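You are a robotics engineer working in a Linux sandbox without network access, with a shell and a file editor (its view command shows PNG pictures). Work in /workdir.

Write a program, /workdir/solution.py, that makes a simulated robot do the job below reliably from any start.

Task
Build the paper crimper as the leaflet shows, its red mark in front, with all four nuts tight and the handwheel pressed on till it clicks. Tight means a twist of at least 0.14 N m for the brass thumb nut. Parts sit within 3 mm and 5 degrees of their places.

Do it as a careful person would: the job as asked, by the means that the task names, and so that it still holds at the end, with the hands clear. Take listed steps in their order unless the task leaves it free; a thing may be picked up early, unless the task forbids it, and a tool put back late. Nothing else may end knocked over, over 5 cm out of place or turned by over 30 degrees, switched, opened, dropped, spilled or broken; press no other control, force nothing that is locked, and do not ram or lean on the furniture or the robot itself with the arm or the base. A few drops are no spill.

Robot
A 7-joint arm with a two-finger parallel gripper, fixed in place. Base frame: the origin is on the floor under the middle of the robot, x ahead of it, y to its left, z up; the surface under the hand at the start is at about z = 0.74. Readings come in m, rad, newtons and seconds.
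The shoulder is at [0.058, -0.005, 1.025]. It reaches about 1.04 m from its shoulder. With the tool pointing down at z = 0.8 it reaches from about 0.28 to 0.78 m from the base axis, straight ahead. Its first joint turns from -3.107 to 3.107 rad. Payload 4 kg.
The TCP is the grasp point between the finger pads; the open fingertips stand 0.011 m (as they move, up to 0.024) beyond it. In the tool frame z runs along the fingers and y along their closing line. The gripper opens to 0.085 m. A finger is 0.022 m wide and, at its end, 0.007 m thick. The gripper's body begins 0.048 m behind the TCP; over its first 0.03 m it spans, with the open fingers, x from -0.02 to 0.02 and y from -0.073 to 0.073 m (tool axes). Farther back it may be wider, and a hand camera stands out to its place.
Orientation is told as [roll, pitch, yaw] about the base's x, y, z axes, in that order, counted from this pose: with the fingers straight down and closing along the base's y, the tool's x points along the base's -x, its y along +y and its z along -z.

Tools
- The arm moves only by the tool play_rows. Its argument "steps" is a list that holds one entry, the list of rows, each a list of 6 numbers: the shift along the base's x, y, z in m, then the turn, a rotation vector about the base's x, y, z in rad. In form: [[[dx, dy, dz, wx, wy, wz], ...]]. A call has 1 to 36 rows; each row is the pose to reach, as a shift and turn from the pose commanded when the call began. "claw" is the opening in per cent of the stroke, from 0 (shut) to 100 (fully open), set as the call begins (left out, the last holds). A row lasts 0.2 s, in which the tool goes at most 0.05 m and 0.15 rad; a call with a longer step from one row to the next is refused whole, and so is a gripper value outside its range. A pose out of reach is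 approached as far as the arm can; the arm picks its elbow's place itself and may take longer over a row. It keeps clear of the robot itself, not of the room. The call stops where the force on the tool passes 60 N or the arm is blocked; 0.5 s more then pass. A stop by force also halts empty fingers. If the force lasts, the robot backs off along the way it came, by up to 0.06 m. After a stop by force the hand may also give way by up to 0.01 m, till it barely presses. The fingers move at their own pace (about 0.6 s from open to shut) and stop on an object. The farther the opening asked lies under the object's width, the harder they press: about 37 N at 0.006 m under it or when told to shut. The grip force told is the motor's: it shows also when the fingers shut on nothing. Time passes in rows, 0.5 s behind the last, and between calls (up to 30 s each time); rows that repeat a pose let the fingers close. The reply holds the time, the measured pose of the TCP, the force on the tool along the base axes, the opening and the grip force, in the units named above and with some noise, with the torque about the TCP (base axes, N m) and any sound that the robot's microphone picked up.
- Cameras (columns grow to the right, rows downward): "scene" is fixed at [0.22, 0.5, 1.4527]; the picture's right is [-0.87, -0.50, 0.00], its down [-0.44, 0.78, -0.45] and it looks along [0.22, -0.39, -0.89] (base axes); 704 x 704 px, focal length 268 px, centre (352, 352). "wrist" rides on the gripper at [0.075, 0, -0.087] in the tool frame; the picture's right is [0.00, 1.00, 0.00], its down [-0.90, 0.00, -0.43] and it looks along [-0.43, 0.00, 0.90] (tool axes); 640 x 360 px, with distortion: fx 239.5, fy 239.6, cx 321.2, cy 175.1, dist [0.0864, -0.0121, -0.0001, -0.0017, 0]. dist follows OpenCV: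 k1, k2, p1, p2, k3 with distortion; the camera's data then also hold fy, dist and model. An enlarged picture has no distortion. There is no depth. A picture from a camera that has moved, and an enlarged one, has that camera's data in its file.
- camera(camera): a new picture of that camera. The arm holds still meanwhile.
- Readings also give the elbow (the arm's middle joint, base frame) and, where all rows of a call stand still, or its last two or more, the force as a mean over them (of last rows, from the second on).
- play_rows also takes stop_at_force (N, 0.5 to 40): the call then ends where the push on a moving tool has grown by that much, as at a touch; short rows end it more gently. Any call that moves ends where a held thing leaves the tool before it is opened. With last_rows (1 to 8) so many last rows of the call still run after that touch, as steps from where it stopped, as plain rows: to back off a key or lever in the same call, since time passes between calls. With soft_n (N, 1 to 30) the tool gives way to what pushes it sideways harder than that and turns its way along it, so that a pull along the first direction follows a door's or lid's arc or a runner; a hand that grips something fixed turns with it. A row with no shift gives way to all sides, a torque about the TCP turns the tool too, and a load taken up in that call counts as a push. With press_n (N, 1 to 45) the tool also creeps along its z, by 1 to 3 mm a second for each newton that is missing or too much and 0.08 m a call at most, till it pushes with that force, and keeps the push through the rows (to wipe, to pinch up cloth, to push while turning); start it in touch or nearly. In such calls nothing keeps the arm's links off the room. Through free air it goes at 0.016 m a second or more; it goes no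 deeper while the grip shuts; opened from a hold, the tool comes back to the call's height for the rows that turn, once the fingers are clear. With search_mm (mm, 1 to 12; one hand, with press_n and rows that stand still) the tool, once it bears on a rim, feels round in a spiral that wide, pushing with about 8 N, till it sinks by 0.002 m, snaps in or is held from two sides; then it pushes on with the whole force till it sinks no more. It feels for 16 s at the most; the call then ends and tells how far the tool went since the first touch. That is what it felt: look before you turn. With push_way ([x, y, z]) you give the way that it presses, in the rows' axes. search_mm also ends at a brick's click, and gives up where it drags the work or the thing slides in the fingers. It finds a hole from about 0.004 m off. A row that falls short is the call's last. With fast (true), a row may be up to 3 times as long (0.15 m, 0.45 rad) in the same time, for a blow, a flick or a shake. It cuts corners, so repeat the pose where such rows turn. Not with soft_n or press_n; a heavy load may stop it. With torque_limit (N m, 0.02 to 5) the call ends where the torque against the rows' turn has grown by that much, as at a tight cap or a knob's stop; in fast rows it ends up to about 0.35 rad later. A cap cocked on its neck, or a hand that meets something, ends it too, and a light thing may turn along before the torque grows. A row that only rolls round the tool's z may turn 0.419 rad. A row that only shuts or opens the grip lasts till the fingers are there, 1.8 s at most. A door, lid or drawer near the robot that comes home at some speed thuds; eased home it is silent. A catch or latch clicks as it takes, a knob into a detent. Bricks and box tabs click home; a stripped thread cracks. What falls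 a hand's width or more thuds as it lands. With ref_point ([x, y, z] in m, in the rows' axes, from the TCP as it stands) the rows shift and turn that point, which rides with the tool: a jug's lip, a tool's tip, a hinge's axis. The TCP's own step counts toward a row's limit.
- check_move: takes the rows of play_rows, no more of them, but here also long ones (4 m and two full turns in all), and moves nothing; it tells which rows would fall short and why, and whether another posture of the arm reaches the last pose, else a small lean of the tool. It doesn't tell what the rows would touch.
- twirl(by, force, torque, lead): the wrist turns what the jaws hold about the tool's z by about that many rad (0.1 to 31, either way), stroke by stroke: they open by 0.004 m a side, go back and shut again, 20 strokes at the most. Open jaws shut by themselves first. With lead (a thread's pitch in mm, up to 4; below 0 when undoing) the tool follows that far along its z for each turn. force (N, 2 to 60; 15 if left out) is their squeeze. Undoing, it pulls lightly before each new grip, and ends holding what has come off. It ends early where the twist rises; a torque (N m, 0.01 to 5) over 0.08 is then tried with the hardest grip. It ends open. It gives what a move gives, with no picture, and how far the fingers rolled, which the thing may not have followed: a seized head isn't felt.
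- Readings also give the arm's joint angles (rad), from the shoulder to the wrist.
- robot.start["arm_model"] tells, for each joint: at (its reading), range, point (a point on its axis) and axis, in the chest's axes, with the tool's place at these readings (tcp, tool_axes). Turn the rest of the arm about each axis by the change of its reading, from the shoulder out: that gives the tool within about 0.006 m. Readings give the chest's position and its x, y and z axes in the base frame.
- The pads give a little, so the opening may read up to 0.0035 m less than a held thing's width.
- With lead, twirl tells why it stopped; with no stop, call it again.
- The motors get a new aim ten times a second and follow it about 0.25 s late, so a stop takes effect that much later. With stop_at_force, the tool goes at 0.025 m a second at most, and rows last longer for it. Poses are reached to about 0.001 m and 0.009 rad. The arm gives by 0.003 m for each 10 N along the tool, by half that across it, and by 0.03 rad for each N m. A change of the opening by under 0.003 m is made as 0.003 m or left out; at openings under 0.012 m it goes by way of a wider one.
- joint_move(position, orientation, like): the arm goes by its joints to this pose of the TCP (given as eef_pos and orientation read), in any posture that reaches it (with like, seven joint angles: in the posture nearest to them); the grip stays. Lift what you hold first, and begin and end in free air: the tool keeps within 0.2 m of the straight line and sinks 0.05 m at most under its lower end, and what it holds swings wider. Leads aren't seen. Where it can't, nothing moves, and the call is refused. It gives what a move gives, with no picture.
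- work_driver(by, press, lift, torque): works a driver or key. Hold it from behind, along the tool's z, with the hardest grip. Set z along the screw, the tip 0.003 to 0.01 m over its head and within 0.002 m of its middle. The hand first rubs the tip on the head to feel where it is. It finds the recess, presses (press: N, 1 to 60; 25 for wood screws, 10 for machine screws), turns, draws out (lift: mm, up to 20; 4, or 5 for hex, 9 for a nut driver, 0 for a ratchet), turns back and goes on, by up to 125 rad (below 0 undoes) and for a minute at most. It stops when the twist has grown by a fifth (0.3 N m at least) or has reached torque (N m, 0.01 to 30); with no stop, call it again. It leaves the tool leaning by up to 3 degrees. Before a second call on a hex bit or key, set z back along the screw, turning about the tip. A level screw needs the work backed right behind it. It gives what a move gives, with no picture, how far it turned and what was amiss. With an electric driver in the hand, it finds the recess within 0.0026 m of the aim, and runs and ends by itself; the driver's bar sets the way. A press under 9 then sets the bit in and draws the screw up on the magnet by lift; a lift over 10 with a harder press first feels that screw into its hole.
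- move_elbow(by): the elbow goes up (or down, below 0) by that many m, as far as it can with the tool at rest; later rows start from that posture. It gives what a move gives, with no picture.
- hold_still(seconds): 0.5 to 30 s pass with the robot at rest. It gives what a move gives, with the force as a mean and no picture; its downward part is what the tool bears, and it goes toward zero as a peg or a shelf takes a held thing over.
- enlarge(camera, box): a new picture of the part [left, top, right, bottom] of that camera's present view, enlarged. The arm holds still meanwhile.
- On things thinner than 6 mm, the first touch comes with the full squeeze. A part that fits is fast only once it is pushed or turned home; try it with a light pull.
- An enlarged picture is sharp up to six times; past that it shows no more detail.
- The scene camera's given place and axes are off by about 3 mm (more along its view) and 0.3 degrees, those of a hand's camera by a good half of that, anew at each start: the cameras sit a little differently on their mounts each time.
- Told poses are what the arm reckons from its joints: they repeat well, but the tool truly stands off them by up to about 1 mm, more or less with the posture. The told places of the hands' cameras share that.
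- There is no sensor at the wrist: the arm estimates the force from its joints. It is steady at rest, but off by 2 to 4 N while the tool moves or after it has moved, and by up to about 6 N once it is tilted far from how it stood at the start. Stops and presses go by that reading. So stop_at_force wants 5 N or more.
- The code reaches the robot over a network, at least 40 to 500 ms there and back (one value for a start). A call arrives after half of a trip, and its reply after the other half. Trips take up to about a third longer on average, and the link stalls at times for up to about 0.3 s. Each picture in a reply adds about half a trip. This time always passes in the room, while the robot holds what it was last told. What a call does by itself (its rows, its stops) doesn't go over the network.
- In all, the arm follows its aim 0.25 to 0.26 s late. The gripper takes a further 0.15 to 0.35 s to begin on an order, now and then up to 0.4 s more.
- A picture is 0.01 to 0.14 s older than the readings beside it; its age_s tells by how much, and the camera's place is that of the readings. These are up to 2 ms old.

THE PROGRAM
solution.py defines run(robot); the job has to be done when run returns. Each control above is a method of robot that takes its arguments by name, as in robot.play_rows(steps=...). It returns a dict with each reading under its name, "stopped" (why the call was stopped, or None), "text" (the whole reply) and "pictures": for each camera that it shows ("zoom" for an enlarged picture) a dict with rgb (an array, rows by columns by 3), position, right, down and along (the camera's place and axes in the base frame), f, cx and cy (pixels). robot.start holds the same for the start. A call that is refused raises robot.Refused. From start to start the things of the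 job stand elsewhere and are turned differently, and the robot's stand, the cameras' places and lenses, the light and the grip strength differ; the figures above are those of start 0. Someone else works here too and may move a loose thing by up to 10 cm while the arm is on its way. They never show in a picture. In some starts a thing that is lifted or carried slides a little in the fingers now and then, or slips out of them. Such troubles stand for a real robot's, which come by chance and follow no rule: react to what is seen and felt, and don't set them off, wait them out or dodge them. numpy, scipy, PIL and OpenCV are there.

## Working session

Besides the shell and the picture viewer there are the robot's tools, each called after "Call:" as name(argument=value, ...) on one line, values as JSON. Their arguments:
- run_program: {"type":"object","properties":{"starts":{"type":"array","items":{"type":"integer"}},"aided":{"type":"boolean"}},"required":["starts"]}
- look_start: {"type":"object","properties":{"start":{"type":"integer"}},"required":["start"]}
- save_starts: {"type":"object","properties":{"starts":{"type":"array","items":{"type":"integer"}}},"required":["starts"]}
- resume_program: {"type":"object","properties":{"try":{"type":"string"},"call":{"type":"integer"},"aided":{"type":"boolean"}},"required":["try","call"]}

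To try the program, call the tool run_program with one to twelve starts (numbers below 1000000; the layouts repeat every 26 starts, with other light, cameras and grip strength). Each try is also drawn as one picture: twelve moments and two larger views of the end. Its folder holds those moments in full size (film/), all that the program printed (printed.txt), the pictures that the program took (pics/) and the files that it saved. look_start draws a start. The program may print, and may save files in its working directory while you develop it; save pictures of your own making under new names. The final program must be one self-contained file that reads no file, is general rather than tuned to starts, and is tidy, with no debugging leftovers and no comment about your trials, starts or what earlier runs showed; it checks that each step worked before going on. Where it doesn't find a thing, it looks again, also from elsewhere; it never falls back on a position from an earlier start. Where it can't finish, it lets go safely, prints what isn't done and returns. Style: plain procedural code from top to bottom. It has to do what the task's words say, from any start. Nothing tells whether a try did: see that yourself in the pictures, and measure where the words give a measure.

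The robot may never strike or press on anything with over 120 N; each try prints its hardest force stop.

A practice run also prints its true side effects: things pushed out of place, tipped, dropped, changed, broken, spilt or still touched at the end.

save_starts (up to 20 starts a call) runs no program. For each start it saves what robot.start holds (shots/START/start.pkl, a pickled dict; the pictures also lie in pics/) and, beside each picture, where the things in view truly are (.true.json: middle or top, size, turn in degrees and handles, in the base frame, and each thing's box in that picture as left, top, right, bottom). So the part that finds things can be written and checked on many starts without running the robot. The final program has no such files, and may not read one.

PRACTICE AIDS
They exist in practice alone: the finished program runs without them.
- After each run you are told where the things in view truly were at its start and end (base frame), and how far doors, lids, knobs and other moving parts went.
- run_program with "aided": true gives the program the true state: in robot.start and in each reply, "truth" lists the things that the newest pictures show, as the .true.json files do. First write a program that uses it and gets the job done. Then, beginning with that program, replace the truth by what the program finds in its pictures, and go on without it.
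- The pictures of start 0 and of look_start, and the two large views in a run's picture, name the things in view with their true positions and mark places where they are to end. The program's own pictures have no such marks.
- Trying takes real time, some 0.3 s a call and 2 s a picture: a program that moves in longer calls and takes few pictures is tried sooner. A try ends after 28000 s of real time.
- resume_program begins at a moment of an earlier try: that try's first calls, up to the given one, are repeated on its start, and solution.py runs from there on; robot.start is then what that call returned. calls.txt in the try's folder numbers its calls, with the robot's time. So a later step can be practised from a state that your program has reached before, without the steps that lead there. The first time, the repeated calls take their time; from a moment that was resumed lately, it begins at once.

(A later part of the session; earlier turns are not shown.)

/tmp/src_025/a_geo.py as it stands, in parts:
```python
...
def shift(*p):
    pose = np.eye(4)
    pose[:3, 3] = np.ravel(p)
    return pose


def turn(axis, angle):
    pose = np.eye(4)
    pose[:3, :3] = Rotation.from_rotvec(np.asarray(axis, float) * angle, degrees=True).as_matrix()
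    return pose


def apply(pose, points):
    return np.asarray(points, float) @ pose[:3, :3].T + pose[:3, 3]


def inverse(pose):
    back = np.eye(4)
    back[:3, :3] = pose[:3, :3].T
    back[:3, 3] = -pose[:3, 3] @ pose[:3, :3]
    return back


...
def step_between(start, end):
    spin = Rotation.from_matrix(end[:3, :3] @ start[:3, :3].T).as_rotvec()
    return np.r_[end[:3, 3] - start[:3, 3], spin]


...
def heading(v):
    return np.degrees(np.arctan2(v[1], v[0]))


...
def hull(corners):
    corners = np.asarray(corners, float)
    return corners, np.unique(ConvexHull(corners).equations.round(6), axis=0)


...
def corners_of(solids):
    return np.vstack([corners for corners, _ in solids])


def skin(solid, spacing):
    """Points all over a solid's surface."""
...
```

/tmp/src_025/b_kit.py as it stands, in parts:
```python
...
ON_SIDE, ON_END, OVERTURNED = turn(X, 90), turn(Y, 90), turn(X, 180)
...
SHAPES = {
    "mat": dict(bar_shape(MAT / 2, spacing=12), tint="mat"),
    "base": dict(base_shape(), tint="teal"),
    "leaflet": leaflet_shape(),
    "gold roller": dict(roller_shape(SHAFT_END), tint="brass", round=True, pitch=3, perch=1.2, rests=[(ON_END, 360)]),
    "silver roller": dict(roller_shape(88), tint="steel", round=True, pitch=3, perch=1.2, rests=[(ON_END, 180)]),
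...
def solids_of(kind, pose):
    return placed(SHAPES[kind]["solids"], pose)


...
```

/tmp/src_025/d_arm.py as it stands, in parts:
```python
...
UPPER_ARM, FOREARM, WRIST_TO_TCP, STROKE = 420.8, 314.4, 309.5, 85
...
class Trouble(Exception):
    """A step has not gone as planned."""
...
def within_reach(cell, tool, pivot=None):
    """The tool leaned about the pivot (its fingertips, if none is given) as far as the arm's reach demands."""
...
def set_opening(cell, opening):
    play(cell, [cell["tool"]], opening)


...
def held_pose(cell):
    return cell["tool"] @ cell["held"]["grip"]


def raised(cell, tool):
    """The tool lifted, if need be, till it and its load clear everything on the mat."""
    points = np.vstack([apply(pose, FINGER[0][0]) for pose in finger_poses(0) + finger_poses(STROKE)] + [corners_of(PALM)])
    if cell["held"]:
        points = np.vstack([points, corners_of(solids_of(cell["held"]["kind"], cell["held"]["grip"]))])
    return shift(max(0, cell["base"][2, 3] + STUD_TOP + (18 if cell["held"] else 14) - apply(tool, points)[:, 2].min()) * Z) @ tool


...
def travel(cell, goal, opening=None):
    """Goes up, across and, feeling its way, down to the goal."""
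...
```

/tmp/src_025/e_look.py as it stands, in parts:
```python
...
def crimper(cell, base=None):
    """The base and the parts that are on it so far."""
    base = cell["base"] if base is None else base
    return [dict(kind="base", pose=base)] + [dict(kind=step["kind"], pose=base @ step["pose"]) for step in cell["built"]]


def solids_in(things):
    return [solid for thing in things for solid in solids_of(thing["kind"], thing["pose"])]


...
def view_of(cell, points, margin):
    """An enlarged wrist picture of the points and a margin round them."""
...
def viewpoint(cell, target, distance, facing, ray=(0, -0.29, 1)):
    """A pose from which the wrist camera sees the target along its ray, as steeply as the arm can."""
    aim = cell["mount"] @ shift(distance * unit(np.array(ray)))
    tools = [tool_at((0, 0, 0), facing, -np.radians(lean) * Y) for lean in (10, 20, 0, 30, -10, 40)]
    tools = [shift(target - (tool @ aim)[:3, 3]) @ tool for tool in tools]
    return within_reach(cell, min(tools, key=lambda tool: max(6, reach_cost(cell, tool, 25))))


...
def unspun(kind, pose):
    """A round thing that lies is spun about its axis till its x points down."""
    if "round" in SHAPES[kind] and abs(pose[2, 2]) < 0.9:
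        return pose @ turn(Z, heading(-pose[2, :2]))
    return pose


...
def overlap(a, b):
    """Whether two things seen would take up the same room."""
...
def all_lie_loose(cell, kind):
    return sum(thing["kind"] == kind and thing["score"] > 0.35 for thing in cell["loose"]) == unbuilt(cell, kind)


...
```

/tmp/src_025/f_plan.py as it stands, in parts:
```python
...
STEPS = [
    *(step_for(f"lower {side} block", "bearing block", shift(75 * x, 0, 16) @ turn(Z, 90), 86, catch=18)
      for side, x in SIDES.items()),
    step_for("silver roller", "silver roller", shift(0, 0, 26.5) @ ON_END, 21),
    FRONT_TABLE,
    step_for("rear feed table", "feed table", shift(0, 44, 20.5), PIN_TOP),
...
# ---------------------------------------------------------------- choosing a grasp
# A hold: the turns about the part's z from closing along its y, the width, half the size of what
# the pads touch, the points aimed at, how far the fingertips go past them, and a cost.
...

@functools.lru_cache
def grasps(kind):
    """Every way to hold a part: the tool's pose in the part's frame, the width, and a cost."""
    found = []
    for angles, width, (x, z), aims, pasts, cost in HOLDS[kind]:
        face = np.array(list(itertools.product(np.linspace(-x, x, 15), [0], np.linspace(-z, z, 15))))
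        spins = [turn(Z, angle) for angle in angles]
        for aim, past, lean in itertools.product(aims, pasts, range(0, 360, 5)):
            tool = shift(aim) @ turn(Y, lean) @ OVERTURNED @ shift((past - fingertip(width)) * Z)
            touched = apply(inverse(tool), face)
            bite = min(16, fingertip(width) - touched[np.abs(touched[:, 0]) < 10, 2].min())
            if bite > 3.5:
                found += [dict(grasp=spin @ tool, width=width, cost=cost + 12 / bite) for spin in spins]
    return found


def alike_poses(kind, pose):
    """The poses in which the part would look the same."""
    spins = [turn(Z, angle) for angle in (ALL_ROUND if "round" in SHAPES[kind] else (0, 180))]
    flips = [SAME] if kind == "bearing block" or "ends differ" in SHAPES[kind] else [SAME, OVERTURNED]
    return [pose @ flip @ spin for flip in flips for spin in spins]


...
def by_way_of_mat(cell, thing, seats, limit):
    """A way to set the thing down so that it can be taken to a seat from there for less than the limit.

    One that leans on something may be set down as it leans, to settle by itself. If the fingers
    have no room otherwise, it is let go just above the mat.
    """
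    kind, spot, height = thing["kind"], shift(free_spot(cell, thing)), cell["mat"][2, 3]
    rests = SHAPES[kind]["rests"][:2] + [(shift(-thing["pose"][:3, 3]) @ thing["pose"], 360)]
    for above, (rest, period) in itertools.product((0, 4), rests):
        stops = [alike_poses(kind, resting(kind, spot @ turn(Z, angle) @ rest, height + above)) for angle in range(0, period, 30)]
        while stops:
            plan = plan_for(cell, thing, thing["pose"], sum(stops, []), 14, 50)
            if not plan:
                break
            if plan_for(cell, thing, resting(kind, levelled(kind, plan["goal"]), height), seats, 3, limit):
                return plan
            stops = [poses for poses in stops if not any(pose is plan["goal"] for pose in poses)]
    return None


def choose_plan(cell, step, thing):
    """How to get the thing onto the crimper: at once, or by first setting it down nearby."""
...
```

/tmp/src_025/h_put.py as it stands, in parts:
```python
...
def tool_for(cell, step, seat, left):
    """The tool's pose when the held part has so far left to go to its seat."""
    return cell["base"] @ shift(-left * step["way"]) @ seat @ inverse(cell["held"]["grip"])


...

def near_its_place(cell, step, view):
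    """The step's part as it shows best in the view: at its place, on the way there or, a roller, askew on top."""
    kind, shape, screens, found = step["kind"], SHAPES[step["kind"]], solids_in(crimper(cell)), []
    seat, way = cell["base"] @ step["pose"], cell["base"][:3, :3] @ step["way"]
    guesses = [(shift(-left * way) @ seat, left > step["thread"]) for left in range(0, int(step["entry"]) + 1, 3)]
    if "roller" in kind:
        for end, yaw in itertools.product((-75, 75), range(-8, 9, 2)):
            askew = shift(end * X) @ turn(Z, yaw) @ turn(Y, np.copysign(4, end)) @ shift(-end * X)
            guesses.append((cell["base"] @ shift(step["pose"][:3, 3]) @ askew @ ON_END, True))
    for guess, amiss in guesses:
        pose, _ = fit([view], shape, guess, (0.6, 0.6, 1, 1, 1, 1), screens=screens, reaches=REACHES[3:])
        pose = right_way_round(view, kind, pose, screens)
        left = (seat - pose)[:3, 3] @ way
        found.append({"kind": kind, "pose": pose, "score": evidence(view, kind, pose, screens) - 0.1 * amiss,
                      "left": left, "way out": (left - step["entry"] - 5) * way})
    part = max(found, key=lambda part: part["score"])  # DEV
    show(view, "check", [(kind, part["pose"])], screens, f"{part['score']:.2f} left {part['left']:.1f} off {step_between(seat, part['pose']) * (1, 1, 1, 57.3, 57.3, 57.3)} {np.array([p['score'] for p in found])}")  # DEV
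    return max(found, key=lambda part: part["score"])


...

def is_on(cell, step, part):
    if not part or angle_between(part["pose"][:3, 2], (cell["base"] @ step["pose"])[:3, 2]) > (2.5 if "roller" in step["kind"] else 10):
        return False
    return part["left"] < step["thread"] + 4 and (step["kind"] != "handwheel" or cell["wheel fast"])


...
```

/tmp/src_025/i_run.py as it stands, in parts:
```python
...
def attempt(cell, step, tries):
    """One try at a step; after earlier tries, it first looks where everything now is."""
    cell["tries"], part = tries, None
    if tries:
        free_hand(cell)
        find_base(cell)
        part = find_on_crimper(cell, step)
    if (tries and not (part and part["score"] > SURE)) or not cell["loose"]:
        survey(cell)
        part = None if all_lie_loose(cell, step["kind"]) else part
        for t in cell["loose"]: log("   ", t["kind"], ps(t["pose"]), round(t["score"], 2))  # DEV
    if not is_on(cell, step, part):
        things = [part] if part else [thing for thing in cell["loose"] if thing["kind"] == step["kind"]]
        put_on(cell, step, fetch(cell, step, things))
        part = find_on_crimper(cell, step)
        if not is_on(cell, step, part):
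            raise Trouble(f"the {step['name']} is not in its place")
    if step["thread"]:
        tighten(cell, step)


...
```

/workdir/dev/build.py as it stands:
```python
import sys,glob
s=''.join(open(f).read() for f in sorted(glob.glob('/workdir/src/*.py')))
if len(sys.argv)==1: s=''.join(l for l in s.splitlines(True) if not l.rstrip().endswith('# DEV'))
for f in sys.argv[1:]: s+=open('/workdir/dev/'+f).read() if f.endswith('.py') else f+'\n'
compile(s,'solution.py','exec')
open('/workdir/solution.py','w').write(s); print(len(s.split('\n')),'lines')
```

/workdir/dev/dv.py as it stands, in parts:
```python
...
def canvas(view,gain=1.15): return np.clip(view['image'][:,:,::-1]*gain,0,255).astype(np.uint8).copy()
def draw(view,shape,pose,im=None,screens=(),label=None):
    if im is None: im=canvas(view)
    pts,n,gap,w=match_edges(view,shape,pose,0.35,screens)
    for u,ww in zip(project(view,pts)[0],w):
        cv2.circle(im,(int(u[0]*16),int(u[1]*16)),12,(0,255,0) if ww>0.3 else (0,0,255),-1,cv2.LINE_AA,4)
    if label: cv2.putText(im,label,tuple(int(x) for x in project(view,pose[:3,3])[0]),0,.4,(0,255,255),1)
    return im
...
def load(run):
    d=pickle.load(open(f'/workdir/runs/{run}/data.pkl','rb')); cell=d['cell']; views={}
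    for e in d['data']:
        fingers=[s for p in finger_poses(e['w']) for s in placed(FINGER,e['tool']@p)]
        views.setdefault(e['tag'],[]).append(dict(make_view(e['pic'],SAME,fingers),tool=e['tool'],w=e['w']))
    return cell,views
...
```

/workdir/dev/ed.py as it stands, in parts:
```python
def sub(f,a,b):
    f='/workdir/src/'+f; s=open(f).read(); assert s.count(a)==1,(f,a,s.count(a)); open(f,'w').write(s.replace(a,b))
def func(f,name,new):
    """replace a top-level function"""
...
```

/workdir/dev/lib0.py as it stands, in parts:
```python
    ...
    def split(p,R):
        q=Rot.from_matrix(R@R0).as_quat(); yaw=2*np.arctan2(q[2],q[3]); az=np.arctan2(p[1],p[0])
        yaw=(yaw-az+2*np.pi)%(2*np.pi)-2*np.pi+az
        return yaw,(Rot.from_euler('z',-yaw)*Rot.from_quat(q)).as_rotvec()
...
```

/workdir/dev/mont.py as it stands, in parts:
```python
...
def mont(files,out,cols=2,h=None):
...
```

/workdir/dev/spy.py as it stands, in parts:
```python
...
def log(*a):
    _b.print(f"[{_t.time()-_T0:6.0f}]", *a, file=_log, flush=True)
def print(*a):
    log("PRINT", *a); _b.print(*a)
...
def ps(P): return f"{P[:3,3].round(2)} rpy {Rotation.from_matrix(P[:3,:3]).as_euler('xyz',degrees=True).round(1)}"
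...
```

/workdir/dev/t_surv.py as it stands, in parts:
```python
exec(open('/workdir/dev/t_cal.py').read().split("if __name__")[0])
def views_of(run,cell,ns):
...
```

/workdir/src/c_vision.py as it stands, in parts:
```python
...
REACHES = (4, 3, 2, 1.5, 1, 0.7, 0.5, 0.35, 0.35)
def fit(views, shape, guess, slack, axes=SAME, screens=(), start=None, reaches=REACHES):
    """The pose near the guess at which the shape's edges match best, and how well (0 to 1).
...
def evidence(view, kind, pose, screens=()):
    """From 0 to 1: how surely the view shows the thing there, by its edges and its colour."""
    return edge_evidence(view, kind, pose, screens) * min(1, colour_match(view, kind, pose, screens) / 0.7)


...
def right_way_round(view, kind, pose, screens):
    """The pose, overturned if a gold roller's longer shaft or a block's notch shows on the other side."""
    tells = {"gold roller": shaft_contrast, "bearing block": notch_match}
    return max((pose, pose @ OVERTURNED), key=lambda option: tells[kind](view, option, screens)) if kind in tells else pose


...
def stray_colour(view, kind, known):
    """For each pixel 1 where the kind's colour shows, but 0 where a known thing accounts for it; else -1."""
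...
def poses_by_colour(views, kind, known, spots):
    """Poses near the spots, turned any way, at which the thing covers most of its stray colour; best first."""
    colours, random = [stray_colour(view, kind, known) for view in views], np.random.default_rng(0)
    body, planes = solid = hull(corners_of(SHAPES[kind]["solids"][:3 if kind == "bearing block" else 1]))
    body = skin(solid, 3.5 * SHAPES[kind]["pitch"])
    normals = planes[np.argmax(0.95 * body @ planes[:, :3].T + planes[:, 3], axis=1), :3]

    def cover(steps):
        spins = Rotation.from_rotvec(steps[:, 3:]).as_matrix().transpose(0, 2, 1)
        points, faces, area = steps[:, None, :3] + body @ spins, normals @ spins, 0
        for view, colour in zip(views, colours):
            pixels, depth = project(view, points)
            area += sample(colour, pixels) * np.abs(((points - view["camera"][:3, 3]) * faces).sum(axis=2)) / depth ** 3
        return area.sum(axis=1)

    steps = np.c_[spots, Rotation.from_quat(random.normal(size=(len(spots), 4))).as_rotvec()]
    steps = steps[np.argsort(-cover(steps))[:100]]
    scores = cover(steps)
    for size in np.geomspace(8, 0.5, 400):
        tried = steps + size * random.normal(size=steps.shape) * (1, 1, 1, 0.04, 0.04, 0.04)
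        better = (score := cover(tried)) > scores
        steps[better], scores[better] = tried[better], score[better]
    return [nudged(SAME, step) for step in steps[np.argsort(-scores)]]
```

View /tmp/a.png

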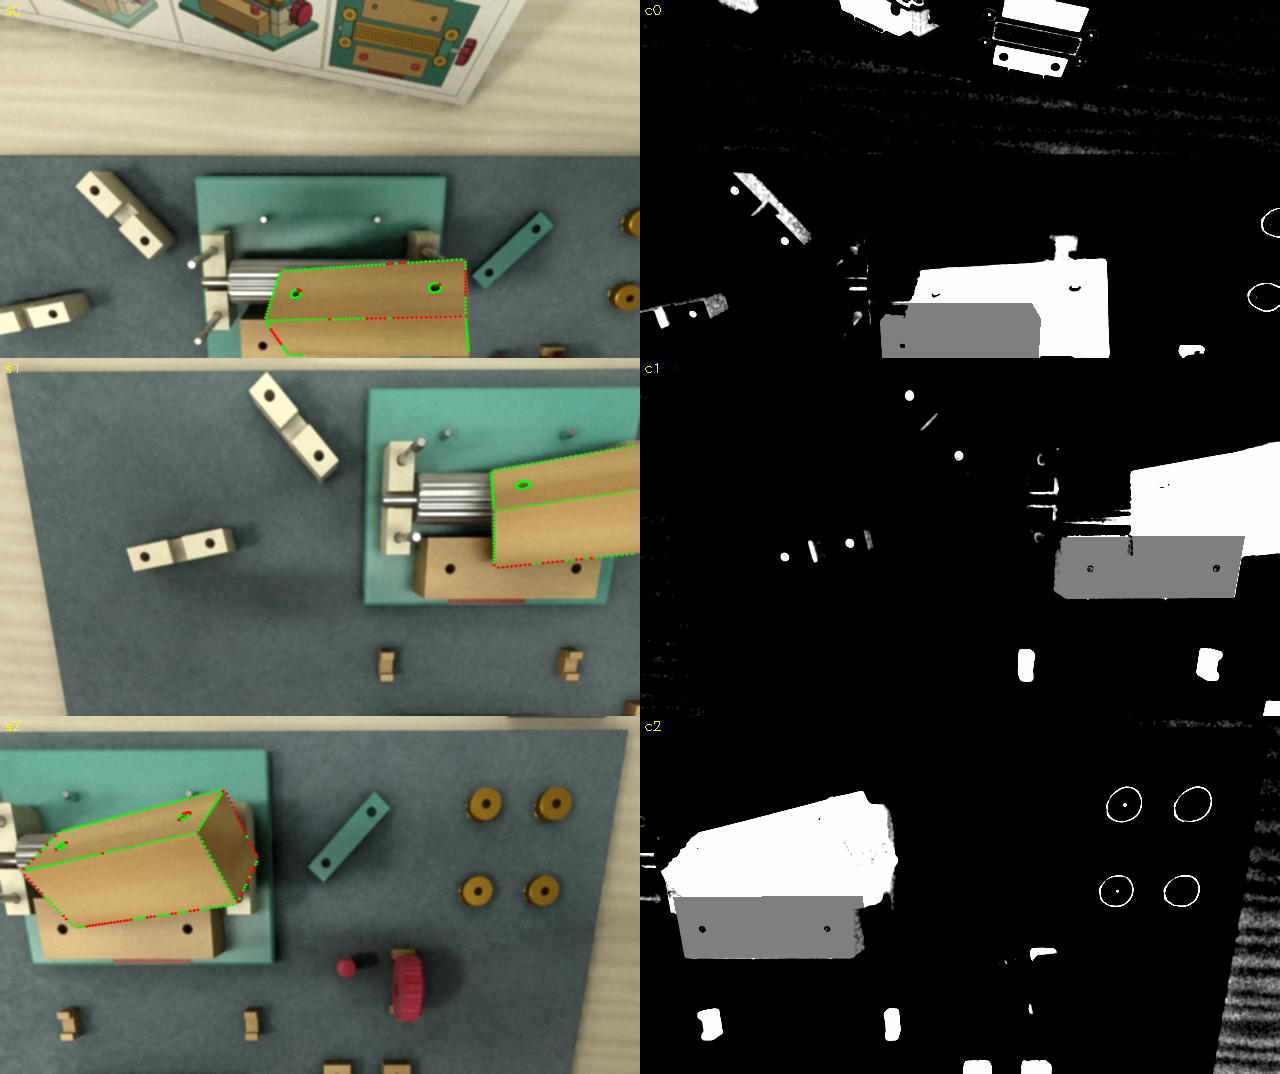

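```bash
cd /workdir; python3 - <<'EOF'
import sys; sys.path.insert(0,'/workdir/dev')
from ed import *
sub('c_vision.py','''    body, planes = solid = hull(corners_of(SHAPES[kind]["solids"][:3 if kind == "bearing block" else 1]))
    body = skin(solid, 3.5 * SHAPES[kind]["pitch"])
    normals = planes[np.argmax(0.95 * body @ planes[:, :3].T + planes[:, 3], axis=1), :3]
''','''    solid = hull(corners_of(SHAPES[kind]["solids"][:1 if "round" in SHAPES[kind] else None]))
    body = skin(solid, 3.5 * SHAPES[kind]["pitch"])
    normals = solid[1][np.argmax(body @ solid[1][:, :3].T + solid[1][:, 3], axis=1), :3]
''')
func('h_put.py','near_its_place','''def as_part(cell, step, pose, score):
    """The step's part at a pose on the crimper: how far it has left to go, and the way to take it off."""
    way, off = cell["base"][:3, :3] @ step["way"], (cell["base"] @ step["pose"] - pose)[:3, 3]
    left = off @ way if np.linalg.norm(np.cross(off, way)) < 8 else np.inf
    return {"kind": step["kind"], "pose": pose, "score": score, "left": left,
            "way out": (left - step["entry"] - 5) * way if left < step["entry"] + 2 else 30 * Z}


def near_its_place(cell, step, view):
    """The step's part as it shows best in the view: at its place, on the way there or, a roller, askew on top."""
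    kind, shape, screens, found = step["kind"], SHAPES[step["kind"]], solids_in(crimper(cell)), []
    seat, way = cell["base"] @ step["pose"], cell["base"][:3, :3] @ step["way"]
    guesses = [(shift(-left * way) @ seat, left > step["thread"]) for left in range(0, int(step["entry"]) + 1, 3)]
    if "roller" in kind:
        for end, yaw in itertools.product((-75, 75), range(-8, 9, 2)):
            askew = shift(end * X) @ turn(Z, yaw) @ turn(Y, np.copysign(4, end)) @ shift(-end * X)
            guesses.append((cell["base"] @ shift(step["pose"][:3, 3]) @ askew @ ON_END, True))
    for guess, amiss in guesses:
        pose, _ = fit([view], shape, guess, (0.6, 0.6, 1, 1, 1, 1), screens=screens, reaches=REACHES[3:])
        pose = right_way_round(view, kind, pose, screens)
        found.append(as_part(cell, step, pose, evidence(view, kind, pose, screens) - 0.1 * amiss))
    part = max(found, key=lambda part: part["score"])  # DEV
    show(view, "check", [(kind, part["pose"])], screens, f"{part['score']:.2f} left {part['left']:.1f} off {step_between(seat, part['pose']) * (1, 1, 1, 57.3, 57.3, 57.3)} {np.array([p['score'] for p in found])}")  # DEV
    return max(found, key=lambda part: part["score"])
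''')
sub('h_put.py','''def is_on(cell, step, part):''','''def anywhere_on_crimper(cell, step, views):
    """The step's part as the views show it best anywhere on the crimper, lying in any way; None if they don't."""
    kind, built, found = step["kind"], crimper(cell), []
    screens = solids_in(built)
    spots = apply(cell["base"], list(itertools.product(range(-112, 113, 7), range(-91, 92, 7), range(0, 106, 7))))
    for guess in poses_by_colour(views, kind, built, spots)[:60]:
        pose, _ = fit(views, SHAPES[kind], guess, (8, 8, 8, 15, 15, 15), screens=screens, reaches=(6, 6, 4) + REACHES)
        pose = unspun(kind, right_way_round(views[-1], kind, pose, screens))
        part = as_part(cell, step, pose, np.mean([evidence(view, kind, pose, screens) for view in views]))
        if not any(overlap(part, other) for other in built + cell["phantoms"] if other["kind"] == kind):
            found.append(part)
    part = max(found, key=lambda part: part["score"], default=None)
    for view in views if part else []: show(view, "top", [(kind, part["pose"])], screens, f"{part['score']:.2f} left {part['left']:.1f}")  # DEV
    return part if part and part["score"] > 0.3 else None


def search_crimper(cell, step):
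    """Looks at the crimper from three sides for a part that has fallen onto it."""
    middle, views = apply(cell["base"], 45 * Z), []
    for ray in ((-0.45, -0.35, 1), (0.45, -0.35, 1), (0, -0.05, 1)):
        travel(cell, raised(cell, viewpoint(cell, middle, 280, heading(middle), ray)), STROKE)
        views.append(view_of(cell, corners_of(solids_of("base", cell["base"])), 20))
    return anywhere_on_crimper(cell, step, views)


def is_on(cell, step, part):''')
sub('i_run.py','''        part = None if all_lie_loose(cell, step["kind"]) else part
''','''        part = None if all_lie_loose(cell, step["kind"]) else search_crimper(cell, step) or part
''')
EOF
cat > dev/t_top.py <<'EOF'
exec(open('/workdir/dev/t_surv.py').read().split("if __name__=='__main__':\n    run,cp")[0])
import time
def show(*a): pass
run,cp=sys.argv[1:3]; ns=list(map(int,sys.argv[3:]))
cell=pickle.load(open(f'/workdir/runs/{run}/cp_{cp}.pkl','rb'))['cell']; cell['built']=STEPS[:len(cell['built'])]; cell['phantoms']=[]
step=STEPS[len(cell['built'])]; kind=step['kind']
views=views_of(run,cell,ns); built=crimper(cell); screens=solids_in(built)
t=time.time()
part=anywhere_on_crimper(cell,step,views); print(time.time()-t)
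if part:
    print(ps(part['pose']),part['score'],part['left'])
    plan=choose_plan(cell,step,part); print(plan and {k: v for k, v in plan.items() if k in ("width", "cost", "gap", "release", "direct")},time.time()-t)
    if plan: print('tool z',(part['pose']@plan['grasp'])[:3,2])
fs=[]
for i,v in enumerate(views):
    im=canvas(v)
    if part: draw(v,SHAPES[kind],part['pose'],im)
    cv2.imwrite(f'/tmp/s{i}.png',im); fs.append(f'/tmp/s{i}.png')
    cv2.imwrite(f'/tmp/c{i}.png',(stray_colour(v,kind,built)*127+127).astype(np.uint8)); fs.append(f'/tmp/c{i}.png')
import subprocess; subprocess.run(['python3','/workdir/dev/mont.py','/tmp/a.png','2','358']+fs)
EOF
python3 dev/t_top.py 025_start150 4t173 151 167 169
```

```text
15.60668158531189
[376.8 432.1 839.7] rpy [-54.5 -19.4 -37. ] 0.5571940108988077 inf
None 17.064398527145386
```

```bash
cd /workdir; python3 - <<'EOF'
import sys; sys.path.insert(0,'/workdir/dev')
from ed import *
s=open('/workdir/src/f_plan.py').read()
a=s.index('# A hold: the turns'); b=s.index('@functools.lru_cache\ndef grasps')
s=s[:a]+'''# A hold: the turns from closing along the part's y, the width, half the size of what the pads
# touch, the points aimed at, how far the fingertips go past them, and a cost.

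STEEPEST = 62
TIPPED = turn(X, 33)
ACROSS, ENDWISE = ([turn(Z, angle), turn(Z, angle + 180)] for angle in (0, 90))
ALONG_HOLES = [turn(X, 90), turn(X, -90)]
ALL_ROUND = [turn(Z, angle) for angle in range(0, 360, 15)]
MIDDLE = [(0, 0, 0)]
HOLDS = {
    "bearing block": [(ACROSS, 16, (35, 16), MIDDLE, (0, -5), 0),
                      (ENDWISE, 70, (8, 16), [(0, 0, 0), (0, 0, 8)], (5, 2, -1), 1.5),
                      (ALONG_HOLES, 32, (35, 8), MIDDLE, (4, 0, -3), 3)],
    "bearing cap": [(ENDWISE, 70, (8, 4), MIDDLE, (2.5, 1, 0, -1, -2, -3.5, -5), 0),
                    (ACROSS, 16, (35, 4), [(0, 0, 0), (-27, 0, 0), (27, 0, 0)], (2.5, 1, -1, -3), 1.5),
                    (ALONG_HOLES, 8, (35, 8), MIDDLE, (4, 0, -3), 3)],
    "feed table": [(ACROSS, 40, (58, 20.5), MIDDLE, (-6, -11, -13.5), 0),
                   (ALONG_HOLES, 41, (58, 20), MIDDLE, (-6, -11), 3)],
    "silver roller": [(ALL_ROUND, 31, (0, 66), MIDDLE, (8, 5), 0)],
    "gold roller": [(ALL_ROUND, 31, (0, 66), MIDDLE, (8, 5), 0)],
    "thumb nut": [(ALL_ROUND, 22, (0, 5.5), MIDDLE, (2.5, 0, -2.5), 0)],
    "handwheel": [(ALL_ROUND, 50, (0, 7), MIDDLE, (8, 5, 2), 0)],
    "guide peg": [(ALL_ROUND, 14, (0, 7), [(0, 0, 0), (0, 0, 3)], (4.5, 2, 0), 0),
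                  (ALL_ROUND, 14, (0, 7), [(0, 0, -3), (0, 0, -6)], (2, 0, -1.5, -3), 1)],
}


'''+s[b:]
open('/workdir/src/f_plan.py','w').write(s)
sub('f_plan.py','for angles, width, (x, z), aims, pasts, cost in HOLDS[kind]:','for spins, width, (x, z), aims, pasts, cost in HOLDS[kind]:')
sub('f_plan.py','        spins = [turn(Z, angle) for angle in angles]\n','')
sub('f_plan.py','''    spins = [turn(Z, angle) for angle in (ALL_ROUND if "round" in SHAPES[kind] else (0, 180))]
''','''    spins = ALL_ROUND if "round" in SHAPES[kind] else ACROSS
''')
sub('f_plan.py','''    One that leans on something may be set down as it leans, to settle by itself. If the fingers
    have no room otherwise, it is let go just above the mat.''','''    It may also be set down as it now leans, or tipped, to settle by itself. If the fingers have
    no room otherwise, it is let go just above the mat.''')
sub('f_plan.py','''[(shift(-thing["pose"][:3, 3]) @ thing["pose"], 360)]''','''[(shift(-thing["pose"][:3, 3]) @ thing["pose"], 360), (TIPPED, 360)]''')
EOF
python3 dev/t_top.py 025_start150 4t173 151 167 169; cat dev/t_plan.py; cat dev/e15.py; cat dev/blob.py
```

```text
16.498000383377075
[376.8 432.1 839.7] rpy [-54.5 -19.4 -37. ] 0.5571940108988077 inf
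{'width': 41, 'cost': np.float64(20.35513942648377), 'gap': 14, 'release': 8, 'direct': False} 20.400504112243652
tool z [ 0.56  0.3  -0.77]
exec(open('/workdir/dev/dv.py').read())
def describe(cell,step,p,t0):
    a=p['thing']['pose']@p['grasp']; b=p['goal']@p['grasp']
    return f"{step['name']}: c{p['cost']:.0f} w{p['width']} gap{p['gap']}/{p['release']} tilt {angle_between(a[:3,2],-Z):.0f}+{angle_between(within_reach(cell,a)[:3,2],a[:3,2]):.0f}/{angle_between(b[:3,2],-Z):.0f} wind {stance(cell,a)[2]:.0f}/{stance(cell,b)[2]:.0f} tip {apply(inverse(cell['base'])@b,fingertip(p['width'])*Z)[2]:.0f} {'' if p['direct'] else 'SETDOWN up=%.0f'%p['goal'][2,2]} ({time.time()-t0:.0f}s)"
def go(cell,step,thing,out,verbose):
    for k in range(3):
        t0=time.time(); p=choose_plan(cell,step,thing)
        if p is None: out.append(f"{step['name']}: NONE ({time.time()-t0:.0f}s) {ps(thing['pose'])}"); return
        if verbose or k or p['cost']>13 or not p['direct'] or time.time()-t0>6: out.append(describe(cell,step,p,t0))
        if p['direct']: cell['loose']=[t for t in cell['loose'] if t is not thing]; return
        thing['pose']=unspun(step['kind'],resting(step['kind'],levelled(step['kind'],p['goal']),cell['mat'][2,3]))
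if __name__=='__main__':
  for s in sys.argv[1:]:
    out=[]
    if ':' in s:
        run,n=s.split(':'); d=lv(run,int(n)); cell=d['cell']; kind,pose=d['items'][0]
        cell['built']=STEPS[:len(cell['built'])]
        thing=min(cell['loose'],key=lambda t:np.linalg.norm(t['pose']-pose)); thing['pose']=pose
        go(cell,STEPS[len(cell['built'])],thing,out,True)
    else:
        cell=pickle.load(open(f'/tmp/cell{s}.pkl','rb'))
        cell['holders']=[so for t in cell['loose'] for so in holders_of(t)]
        for t in cell['loose']:
            if t['kind'] in('thumb nut','guide peg') and abs(t['pose'][2,2])>.9: t['pose']=resting(t['kind'],shift(t['pose'][:3,3]),floor_under(cell,t['pose'][:3,3]))
        for step in STEPS:
            go(cell,step,[t for t in cell['loose'] if t['kind']==step['kind']][0],out,False)
            cell['built'].append(step)
    print('START',s,'\n   '.join(['']+out),flush=True)
def choose_plan(cell, step, thing):
    seats = alike_poses(step["kind"], shift(step["short"] * Z) @ cell["base"] @ step["pose"])
    direct = plan_for(cell, thing, thing["pose"], seats, 3)
    detour = None
    if not direct:
        detour = by_way_of_mat(cell, thing, seats, 36)
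    return dict(detour or direct, direct=not detour) if detour or direct else None
def PRE(cell):
    cell['loose']=[t for t in cell['loose'] if t['kind']!='guide peg']+[dict(kind='guide peg',pose=shift(319.4,153.4,758.5),score=.5)]
import sys,base64,zlib
print("BLOB=%r"%base64.b64encode(zlib.compress(open(f'/workdir/runs/{sys.argv[1]}/cp_{sys.argv[2]}.pkl','rb').read())).decode())
```

```bash
cd /workdir; cat > dev/e16.py <<'EOF'
_put_on = put_on
_dropped = set()
def put_on(cell, step, plan):
    i = len(cell["built"])
    if "drops" not in cell:
        seed = int(abs(cell["robot"].start["eef_pos"][1]) * 1e4 + abs(cell["mat"][0, 3]))
        cell["rng"] = np.random.default_rng(seed)
        cell["drops"] = set(cell["rng"].permutation(17)[:9].tolist())
        log("DROPS", sorted(cell["drops"]))
    if i in cell["drops"] and i not in _dropped:
        _dropped.add(i); r = cell["rng"]
        seat = shift(-step["short"] * Z) @ inverse(cell["base"]) @ plan["goal"]
        seat = shift(r.uniform(-60, 60), r.uniform(-45, 45), 40) @ turn(Z, r.uniform(-25, 25)) @ shift(-seat[:3, 3]) @ seat
        travel(cell, within_reach(cell, raised(cell, tool_for(cell, step, seat, 0))))
        log("DROP", step["name"], ps(inverse(cell["base"]) @ held_pose(cell)))
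        set_opening(cell, cell["held"]["width"] + 12)
        raise Trouble("dropped on purpose")
    _put_on(cell, step, plan)
_persist = persist
def persist(action, ways):
    return _persist(action, list(ways)[:5])
EOF
python3 dev/build.py spy.py show.py e16.py; df -h /workdir | tail -1
```

```text
1895 lines
/dev/vda        252G   14G   68G  17% /
```

Call:
run_program(starts=[1,2,3,4])

```text
start 1: the program ran to its end; ended at 1986 s after 530 calls; force stops 0; side effects: none; picture: runs/026_start1/film.png
truly, at the start (base frame, m): crimper base middle [0.426, 0.454, 0.798], turned -43.0 degrees; bearing block middle [0.334, 0.622, 0.764], turned 139.0 degrees; bearing block middle [0.274, 0.65, 0.764], turned -78.0 degrees; bearing block middle [0.153, 0.672, 0.764], turned -35.0 degrees; bearing block middle [0.227, 0.49, 0.764], turned 180.0 degrees; silver fluted roller middle [0.341, 0.362, 0.765], turned 47.0 degrees; gold fluted roller middle [0.303, 0.31, 0.765], turned 47.0 degrees; feed table middle [0.226, 0.58, 0.768], turned 137.0 degrees; paper guide peg middle [0.454, 0.291, 0.761], turned 92.0 degrees; bearing cap middle [0.441, 0.148, 0.751], turned 135.0 degrees; feed table middle [0.138, 0.509, 0.768], turned 60.0 degrees; paper guide peg middle [0.516, 0.114, 0.761], turned 50.0 degrees; bearing cap middle [0.591, 0.385, 0.752], turned 30.0 degrees; brass thumb nut middle [0.637, 0.313, 0.753], turned -43.0 degrees; brass thumb nut middle [0.673, 0.279, 0.753], turned -43.0 degrees; brass thumb nut middle [0.607, 0.272, 0.753], turned 61.0 degrees
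truly, at the end (base frame, m): crimper base middle [0.426, 0.449, 0.798], turned -46.0 degrees; bearing block middle [0.333, 0.622, 0.764], turned 139.0 degrees; bearing block middle [0.227, 0.491, 0.764], turned 180.0 degrees; silver fluted roller middle [0.342, 0.363, 0.765], turned 47.0 degrees; gold fluted roller middle [0.303, 0.311, 0.765], turned 47.0 degrees; feed table middle [0.226, 0.581, 0.768], turned 137.0 degrees; paper guide peg middle [0.455, 0.293, 0.761], turned 92.0 degrees; bearing cap middle [0.44, 0.147, 0.751], turned 136.0 degrees; feed table middle [0.139, 0.51, 0.768], turned 60.0 degrees; paper guide peg middle [0.517, 0.115, 0.761], turned 50.0 degrees; pink handwheel middle [0.511, 0.253, 0.773], turned 47.0 degrees; crimper leaflet middle [0.571, 0.648, 0.873], turned -40.0 degrees; crimper project board middle [0.386, 0.411, 0.752], turned -43.0 degrees
TROUBLE 0 dropped on purpose
TROUBLE 1 the lower right block did not go on
TROUBLE 1 the lower right block did not go on
TROUBLE 1 the lower right block did not go on
TROUBLE 1 the lower right block did not go on
TROUBLE 1 the lower right block did not go on
Stopped because the lower right block did not go on. Not done: lower right block, silver roller, front feed table, rear feed table, upper left block, upper right block, gold roller, left cap, right cap, front left nut, rear left nut, front right nut, rear right nut, handwheel, left peg, right peg

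start 2: the program ran to its end; ended at 1225 s after 489 calls; force stops 0; side effects: none; picture: runs/026_start2/film.png
truly, at the start (base frame, m): crimper base middle [0.378, 0.505, 0.798], turned -44.0 degrees; bearing block middle [0.19, 0.499, 0.764], turned 136.0 degrees; bearing block middle [0.179, 0.607, 0.764], turned 1.0 degrees; bearing block middle [0.264, 0.752, 0.762], turned -50.0 degrees; bearing block middle [0.099, 0.708, 0.764], turned 67.0 degrees; silver fluted roller middle [0.292, 0.414, 0.765], turned 46.0 degrees; gold fluted roller middle [0.253, 0.363, 0.765], turned 46.0 degrees; feed table middle [0.178, 0.792, 0.768], turned -17.0 degrees; paper guide peg middle [0.388, 0.294, 0.761], turned -27.0 degrees; bearing cap middle [0.691, 0.329, 0.752], turned -73.0 degrees; feed table middle [0.119, 0.551, 0.768], turned -44.0 degrees; paper guide peg middle [0.392, 0.205, 0.761], turned -116.0 degrees; bearing cap middle [0.433, 0.355, 0.752], turned -175.0 degrees; brass thumb nut middle [0.587, 0.362, 0.753], turned -44.0 degrees; brass thumb nut middle [0.623, 0.327, 0.753], turned -44.0 degrees; brass thumb nut middle [0.546, 0.318, 0.753], turned -44.0 degrees
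truly, at the end (base frame, m): crimper base middle [0.378, 0.506, 0.798], turned -44.0 degrees; bearing block middle [0.433, 0.454, 0.778], turned 137.0 degrees; bearing block middle [0.323, 0.558, 0.778], turned -44.0 degrees; bearing block middle [0.264, 0.753, 0.762], turned -50.0 degrees; bearing block middle [0.416, 0.555, 0.778], turned -31.0 degrees; silver fluted roller middle [0.378, 0.507, 0.788], turned 47.0 degrees; gold fluted roller middle [0.253, 0.364, 0.765], turned 46.0 degrees; feed table middle [0.33, 0.378, 0.782], turned -21.0 degrees; paper guide peg middle [0.388, 0.295, 0.761], turned -27.0 degrees; bearing cap middle [0.691, 0.329, 0.752], turned -73.0 degrees; feed table middle [0.347, 0.474, 0.782], turned -44.0 degrees; paper guide peg middle [0.392, 0.205, 0.761], turned -116.0 degrees; bearing cap middle [0.433, 0.355, 0.752], turned -175.0 degrees; brass thumb nut middle [0.587, 0.362, 0.753], turned -44.0 degrees; brass thumb nut middle [0.623, 0.328, 0.753], turned -44.0 degrees; brass thumb nut middle [0.545, 0.319, 0.753], turned -44.0 degrees
TROUBLE 1 dropped on purpose
TROUBLE 2 the silver roller did not go on
TROUBLE 4 dropped on purpose
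TROUBLE 4 something is in the way of the rear feed table
TROUBLE 4 something is in the way of the rear feed table
TROUBLE 4 something is in the way of the rear feed table
TROUBLE 4 something is in the way of the rear feed table
Stopped because something is in the way of the rear feed table. Not done: rear feed table, upper left block, upper right block, gold roller, left cap, right cap, front left nut, rear left nut, front right nut, rear right nut, handwheel, left peg, right peg

start 3: the program ran to its end; ended at 1133 s after 321 calls; force stops 0; side effects: none; picture: runs/026_start3/film.png
truly, at the start (base frame, m): crimper base middle [0.346, 0.466, 0.798], turned -45.0 degrees; bearing block middle [0.239, 0.595, 0.764], turned -160.0 degrees; bearing block middle [0.098, 0.643, 0.764], turned 50.0 degrees; bearing block middle [0.197, 0.671, 0.764], turned -45.0 degrees; bearing block middle [0.15, 0.578, 0.764], turned -69.0 degrees; silver fluted roller middle [0.257, 0.377, 0.765], turned 45.0 degrees; gold fluted roller middle [0.217, 0.327, 0.765], turned 45.0 degrees; feed table middle [0.183, 0.511, 0.768], turned 45.0 degrees; paper guide peg middle [0.385, 0.197, 0.761], turned 48.0 degrees; bearing cap middle [0.55, 0.4, 0.749], turned -145.0 degrees; feed table middle [0.009, 0.542, 0.768], turned 53.0 degrees; paper guide peg middle [0.383, 0.33, 0.761], turned -149.0 degrees; bearing cap middle [0.346, 0.162, 0.751], turned 76.0 degrees; brass thumb nut middle [0.551, 0.317, 0.753], turned -45.0 degrees; brass thumb nut middle [0.586, 0.282, 0.753], turned -45.0 degrees; brass thumb nut middle [0.508, 0.275, 0.753], turned -45.0 degrees
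truly, at the end (base frame, m): crimper base middle [0.346, 0.466, 0.798], turned -45.0 degrees; bearing block middle [0.239, 0.595, 0.764], turned -160.0 degrees; bearing block middle [0.362, 0.414, 0.778], turned -29.0 degrees; bearing block middle [0.294, 0.519, 0.778], turned -45.0 degrees; bearing block middle [0.4, 0.412, 0.778], turned -45.0 degrees; silver fluted roller middle [0.444, 0.588, 0.756], turned -135.0 degrees; gold fluted roller middle [0.217, 0.327, 0.765], turned 45.0 degrees; feed table middle [0.184, 0.511, 0.768], turned 45.0 degrees; paper guide peg middle [0.386, 0.197, 0.761], turned 48.0 degrees; bearing cap middle [0.551, 0.401, 0.749], turned -143.0 degrees; feed table middle [0.01, 0.542, 0.768], turned 53.0 degrees; paper guide peg middle [0.383, 0.33, 0.761], turned -149.0 degrees; bearing cap middle [0.346, 0.161, 0.751], turned 76.0 degrees; brass thumb nut middle [0.551, 0.317, 0.753], turned -45.0 degrees; brass thumb nut middle [0.587, 0.282, 0.753], turned -45.0 degrees; brass thumb nut middle [0.509, 0.275, 0.753], turned -45.0 degrees
TROUBLE 0 dropped on purpose
TROUBLE 2 dropped on purpose
TROUBLE 2 no silver roller was found that the hand can take
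TROUBLE 2 no silver roller was found that the hand can take
TROUBLE 2 no silver roller was found that the hand can take
TROUBLE 2 no silver roller was found that the hand can take
Stopped because no silver roller was found that the hand can take. Not done: silver roller, front feed table, rear feed table, upper left block, upper right block, gold roller, left cap, right cap, front left nut, rear left nut, front right nut, rear right nut, handwheel, left peg, right peg

start 4: the program ran to its end; ended at 986 s after 335 calls; force stops 0; side effects: none; picture: runs/026_start4/film.png
truly, at the start (base frame, m): crimper base middle [0.452, 0.431, 0.798], turned -45.0 degrees; bearing block middle [0.261, 0.59, 0.764], turned -77.0 degrees; bearing block middle [0.194, 0.4, 0.764], turned 94.0 degrees; bearing block middle [0.206, 0.71, 0.748], turned 12.0 degrees; bearing block middle [0.165, 0.545, 0.764], turned 62.0 degrees; silver fluted roller middle [0.363, 0.342, 0.765], turned 45.0 degrees; gold fluted roller middle [0.323, 0.292, 0.765], turned 45.0 degrees; feed table middle [0.329, 0.661, 0.768], turned 112.0 degrees; paper guide peg middle [0.733, 0.369, 0.747], turned -41.0 degrees; bearing cap middle [0.526, 0.307, 0.752], turned 100.0 degrees; feed table middle [0.129, 0.497, 0.768], turned 136.0 degrees; paper guide peg middle [0.725, 0.262, 0.761], turned -137.0 degrees; bearing cap middle [0.479, 0.123, 0.752], turned -171.0 degrees; brass thumb nut middle [0.657, 0.282, 0.753], turned -45.0 degrees; brass thumb nut middle [0.692, 0.247, 0.753], turned -45.0 degrees; brass thumb nut middle [0.614, 0.24, 0.753], turned -45.0 degrees
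truly, at the end (base frame, m): crimper base middle [0.452, 0.431, 0.798], turned -45.0 degrees; bearing block middle [0.44, 0.461, 0.778], turned -50.0 degrees; bearing block middle [0.505, 0.377, 0.778], turned 134.0 degrees; bearing block middle [0.399, 0.483, 0.778], turned 136.0 degrees; bearing block middle [0.165, 0.545, 0.764], turned 62.0 degrees; silver fluted roller middle [0.505, 0.414, 0.784], turned 111.0 degrees; gold fluted roller middle [0.323, 0.292, 0.765], turned 45.0 degrees; feed table middle [0.329, 0.661, 0.768], turned 112.0 degrees; paper guide peg middle [0.733, 0.369, 0.747], turned -41.0 degrees; bearing cap middle [0.526, 0.307, 0.752], turned 100.0 degrees; feed table middle [0.13, 0.497, 0.768], turned 136.0 degrees; paper guide peg middle [0.726, 0.262, 0.761], turned -137.0 degrees; bearing cap middle [0.48, 0.123, 0.752], turned -171.0 degrees; brass thumb nut middle [0.657, 0.282, 0.753], turned -45.0 degrees; brass thumb nut middle [0.692, 0.247, 0.753], turned -45.0 degrees; brass thumb nut middle [0.615, 0.24, 0.753], turned -45.0 degrees
TROUBLE 0 dropped on purpose
TROUBLE 2 dropped on purpose
TROUBLE 2 no silver roller was found that the hand can take
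TROUBLE 2 no silver roller was found that the hand can take
TROUBLE 2 no silver roller was found that the hand can take
TROUBLE 2 no silver roller was found that the hand can take
Stopped because no silver roller was found that the hand can take. Not done: silver roller, front feed table, rear feed table, upper left block, upper right block, gold roller, left cap, right cap, front left nut, rear left nut, front right nut, rear right nut, handwheel, left peg, right peg
```

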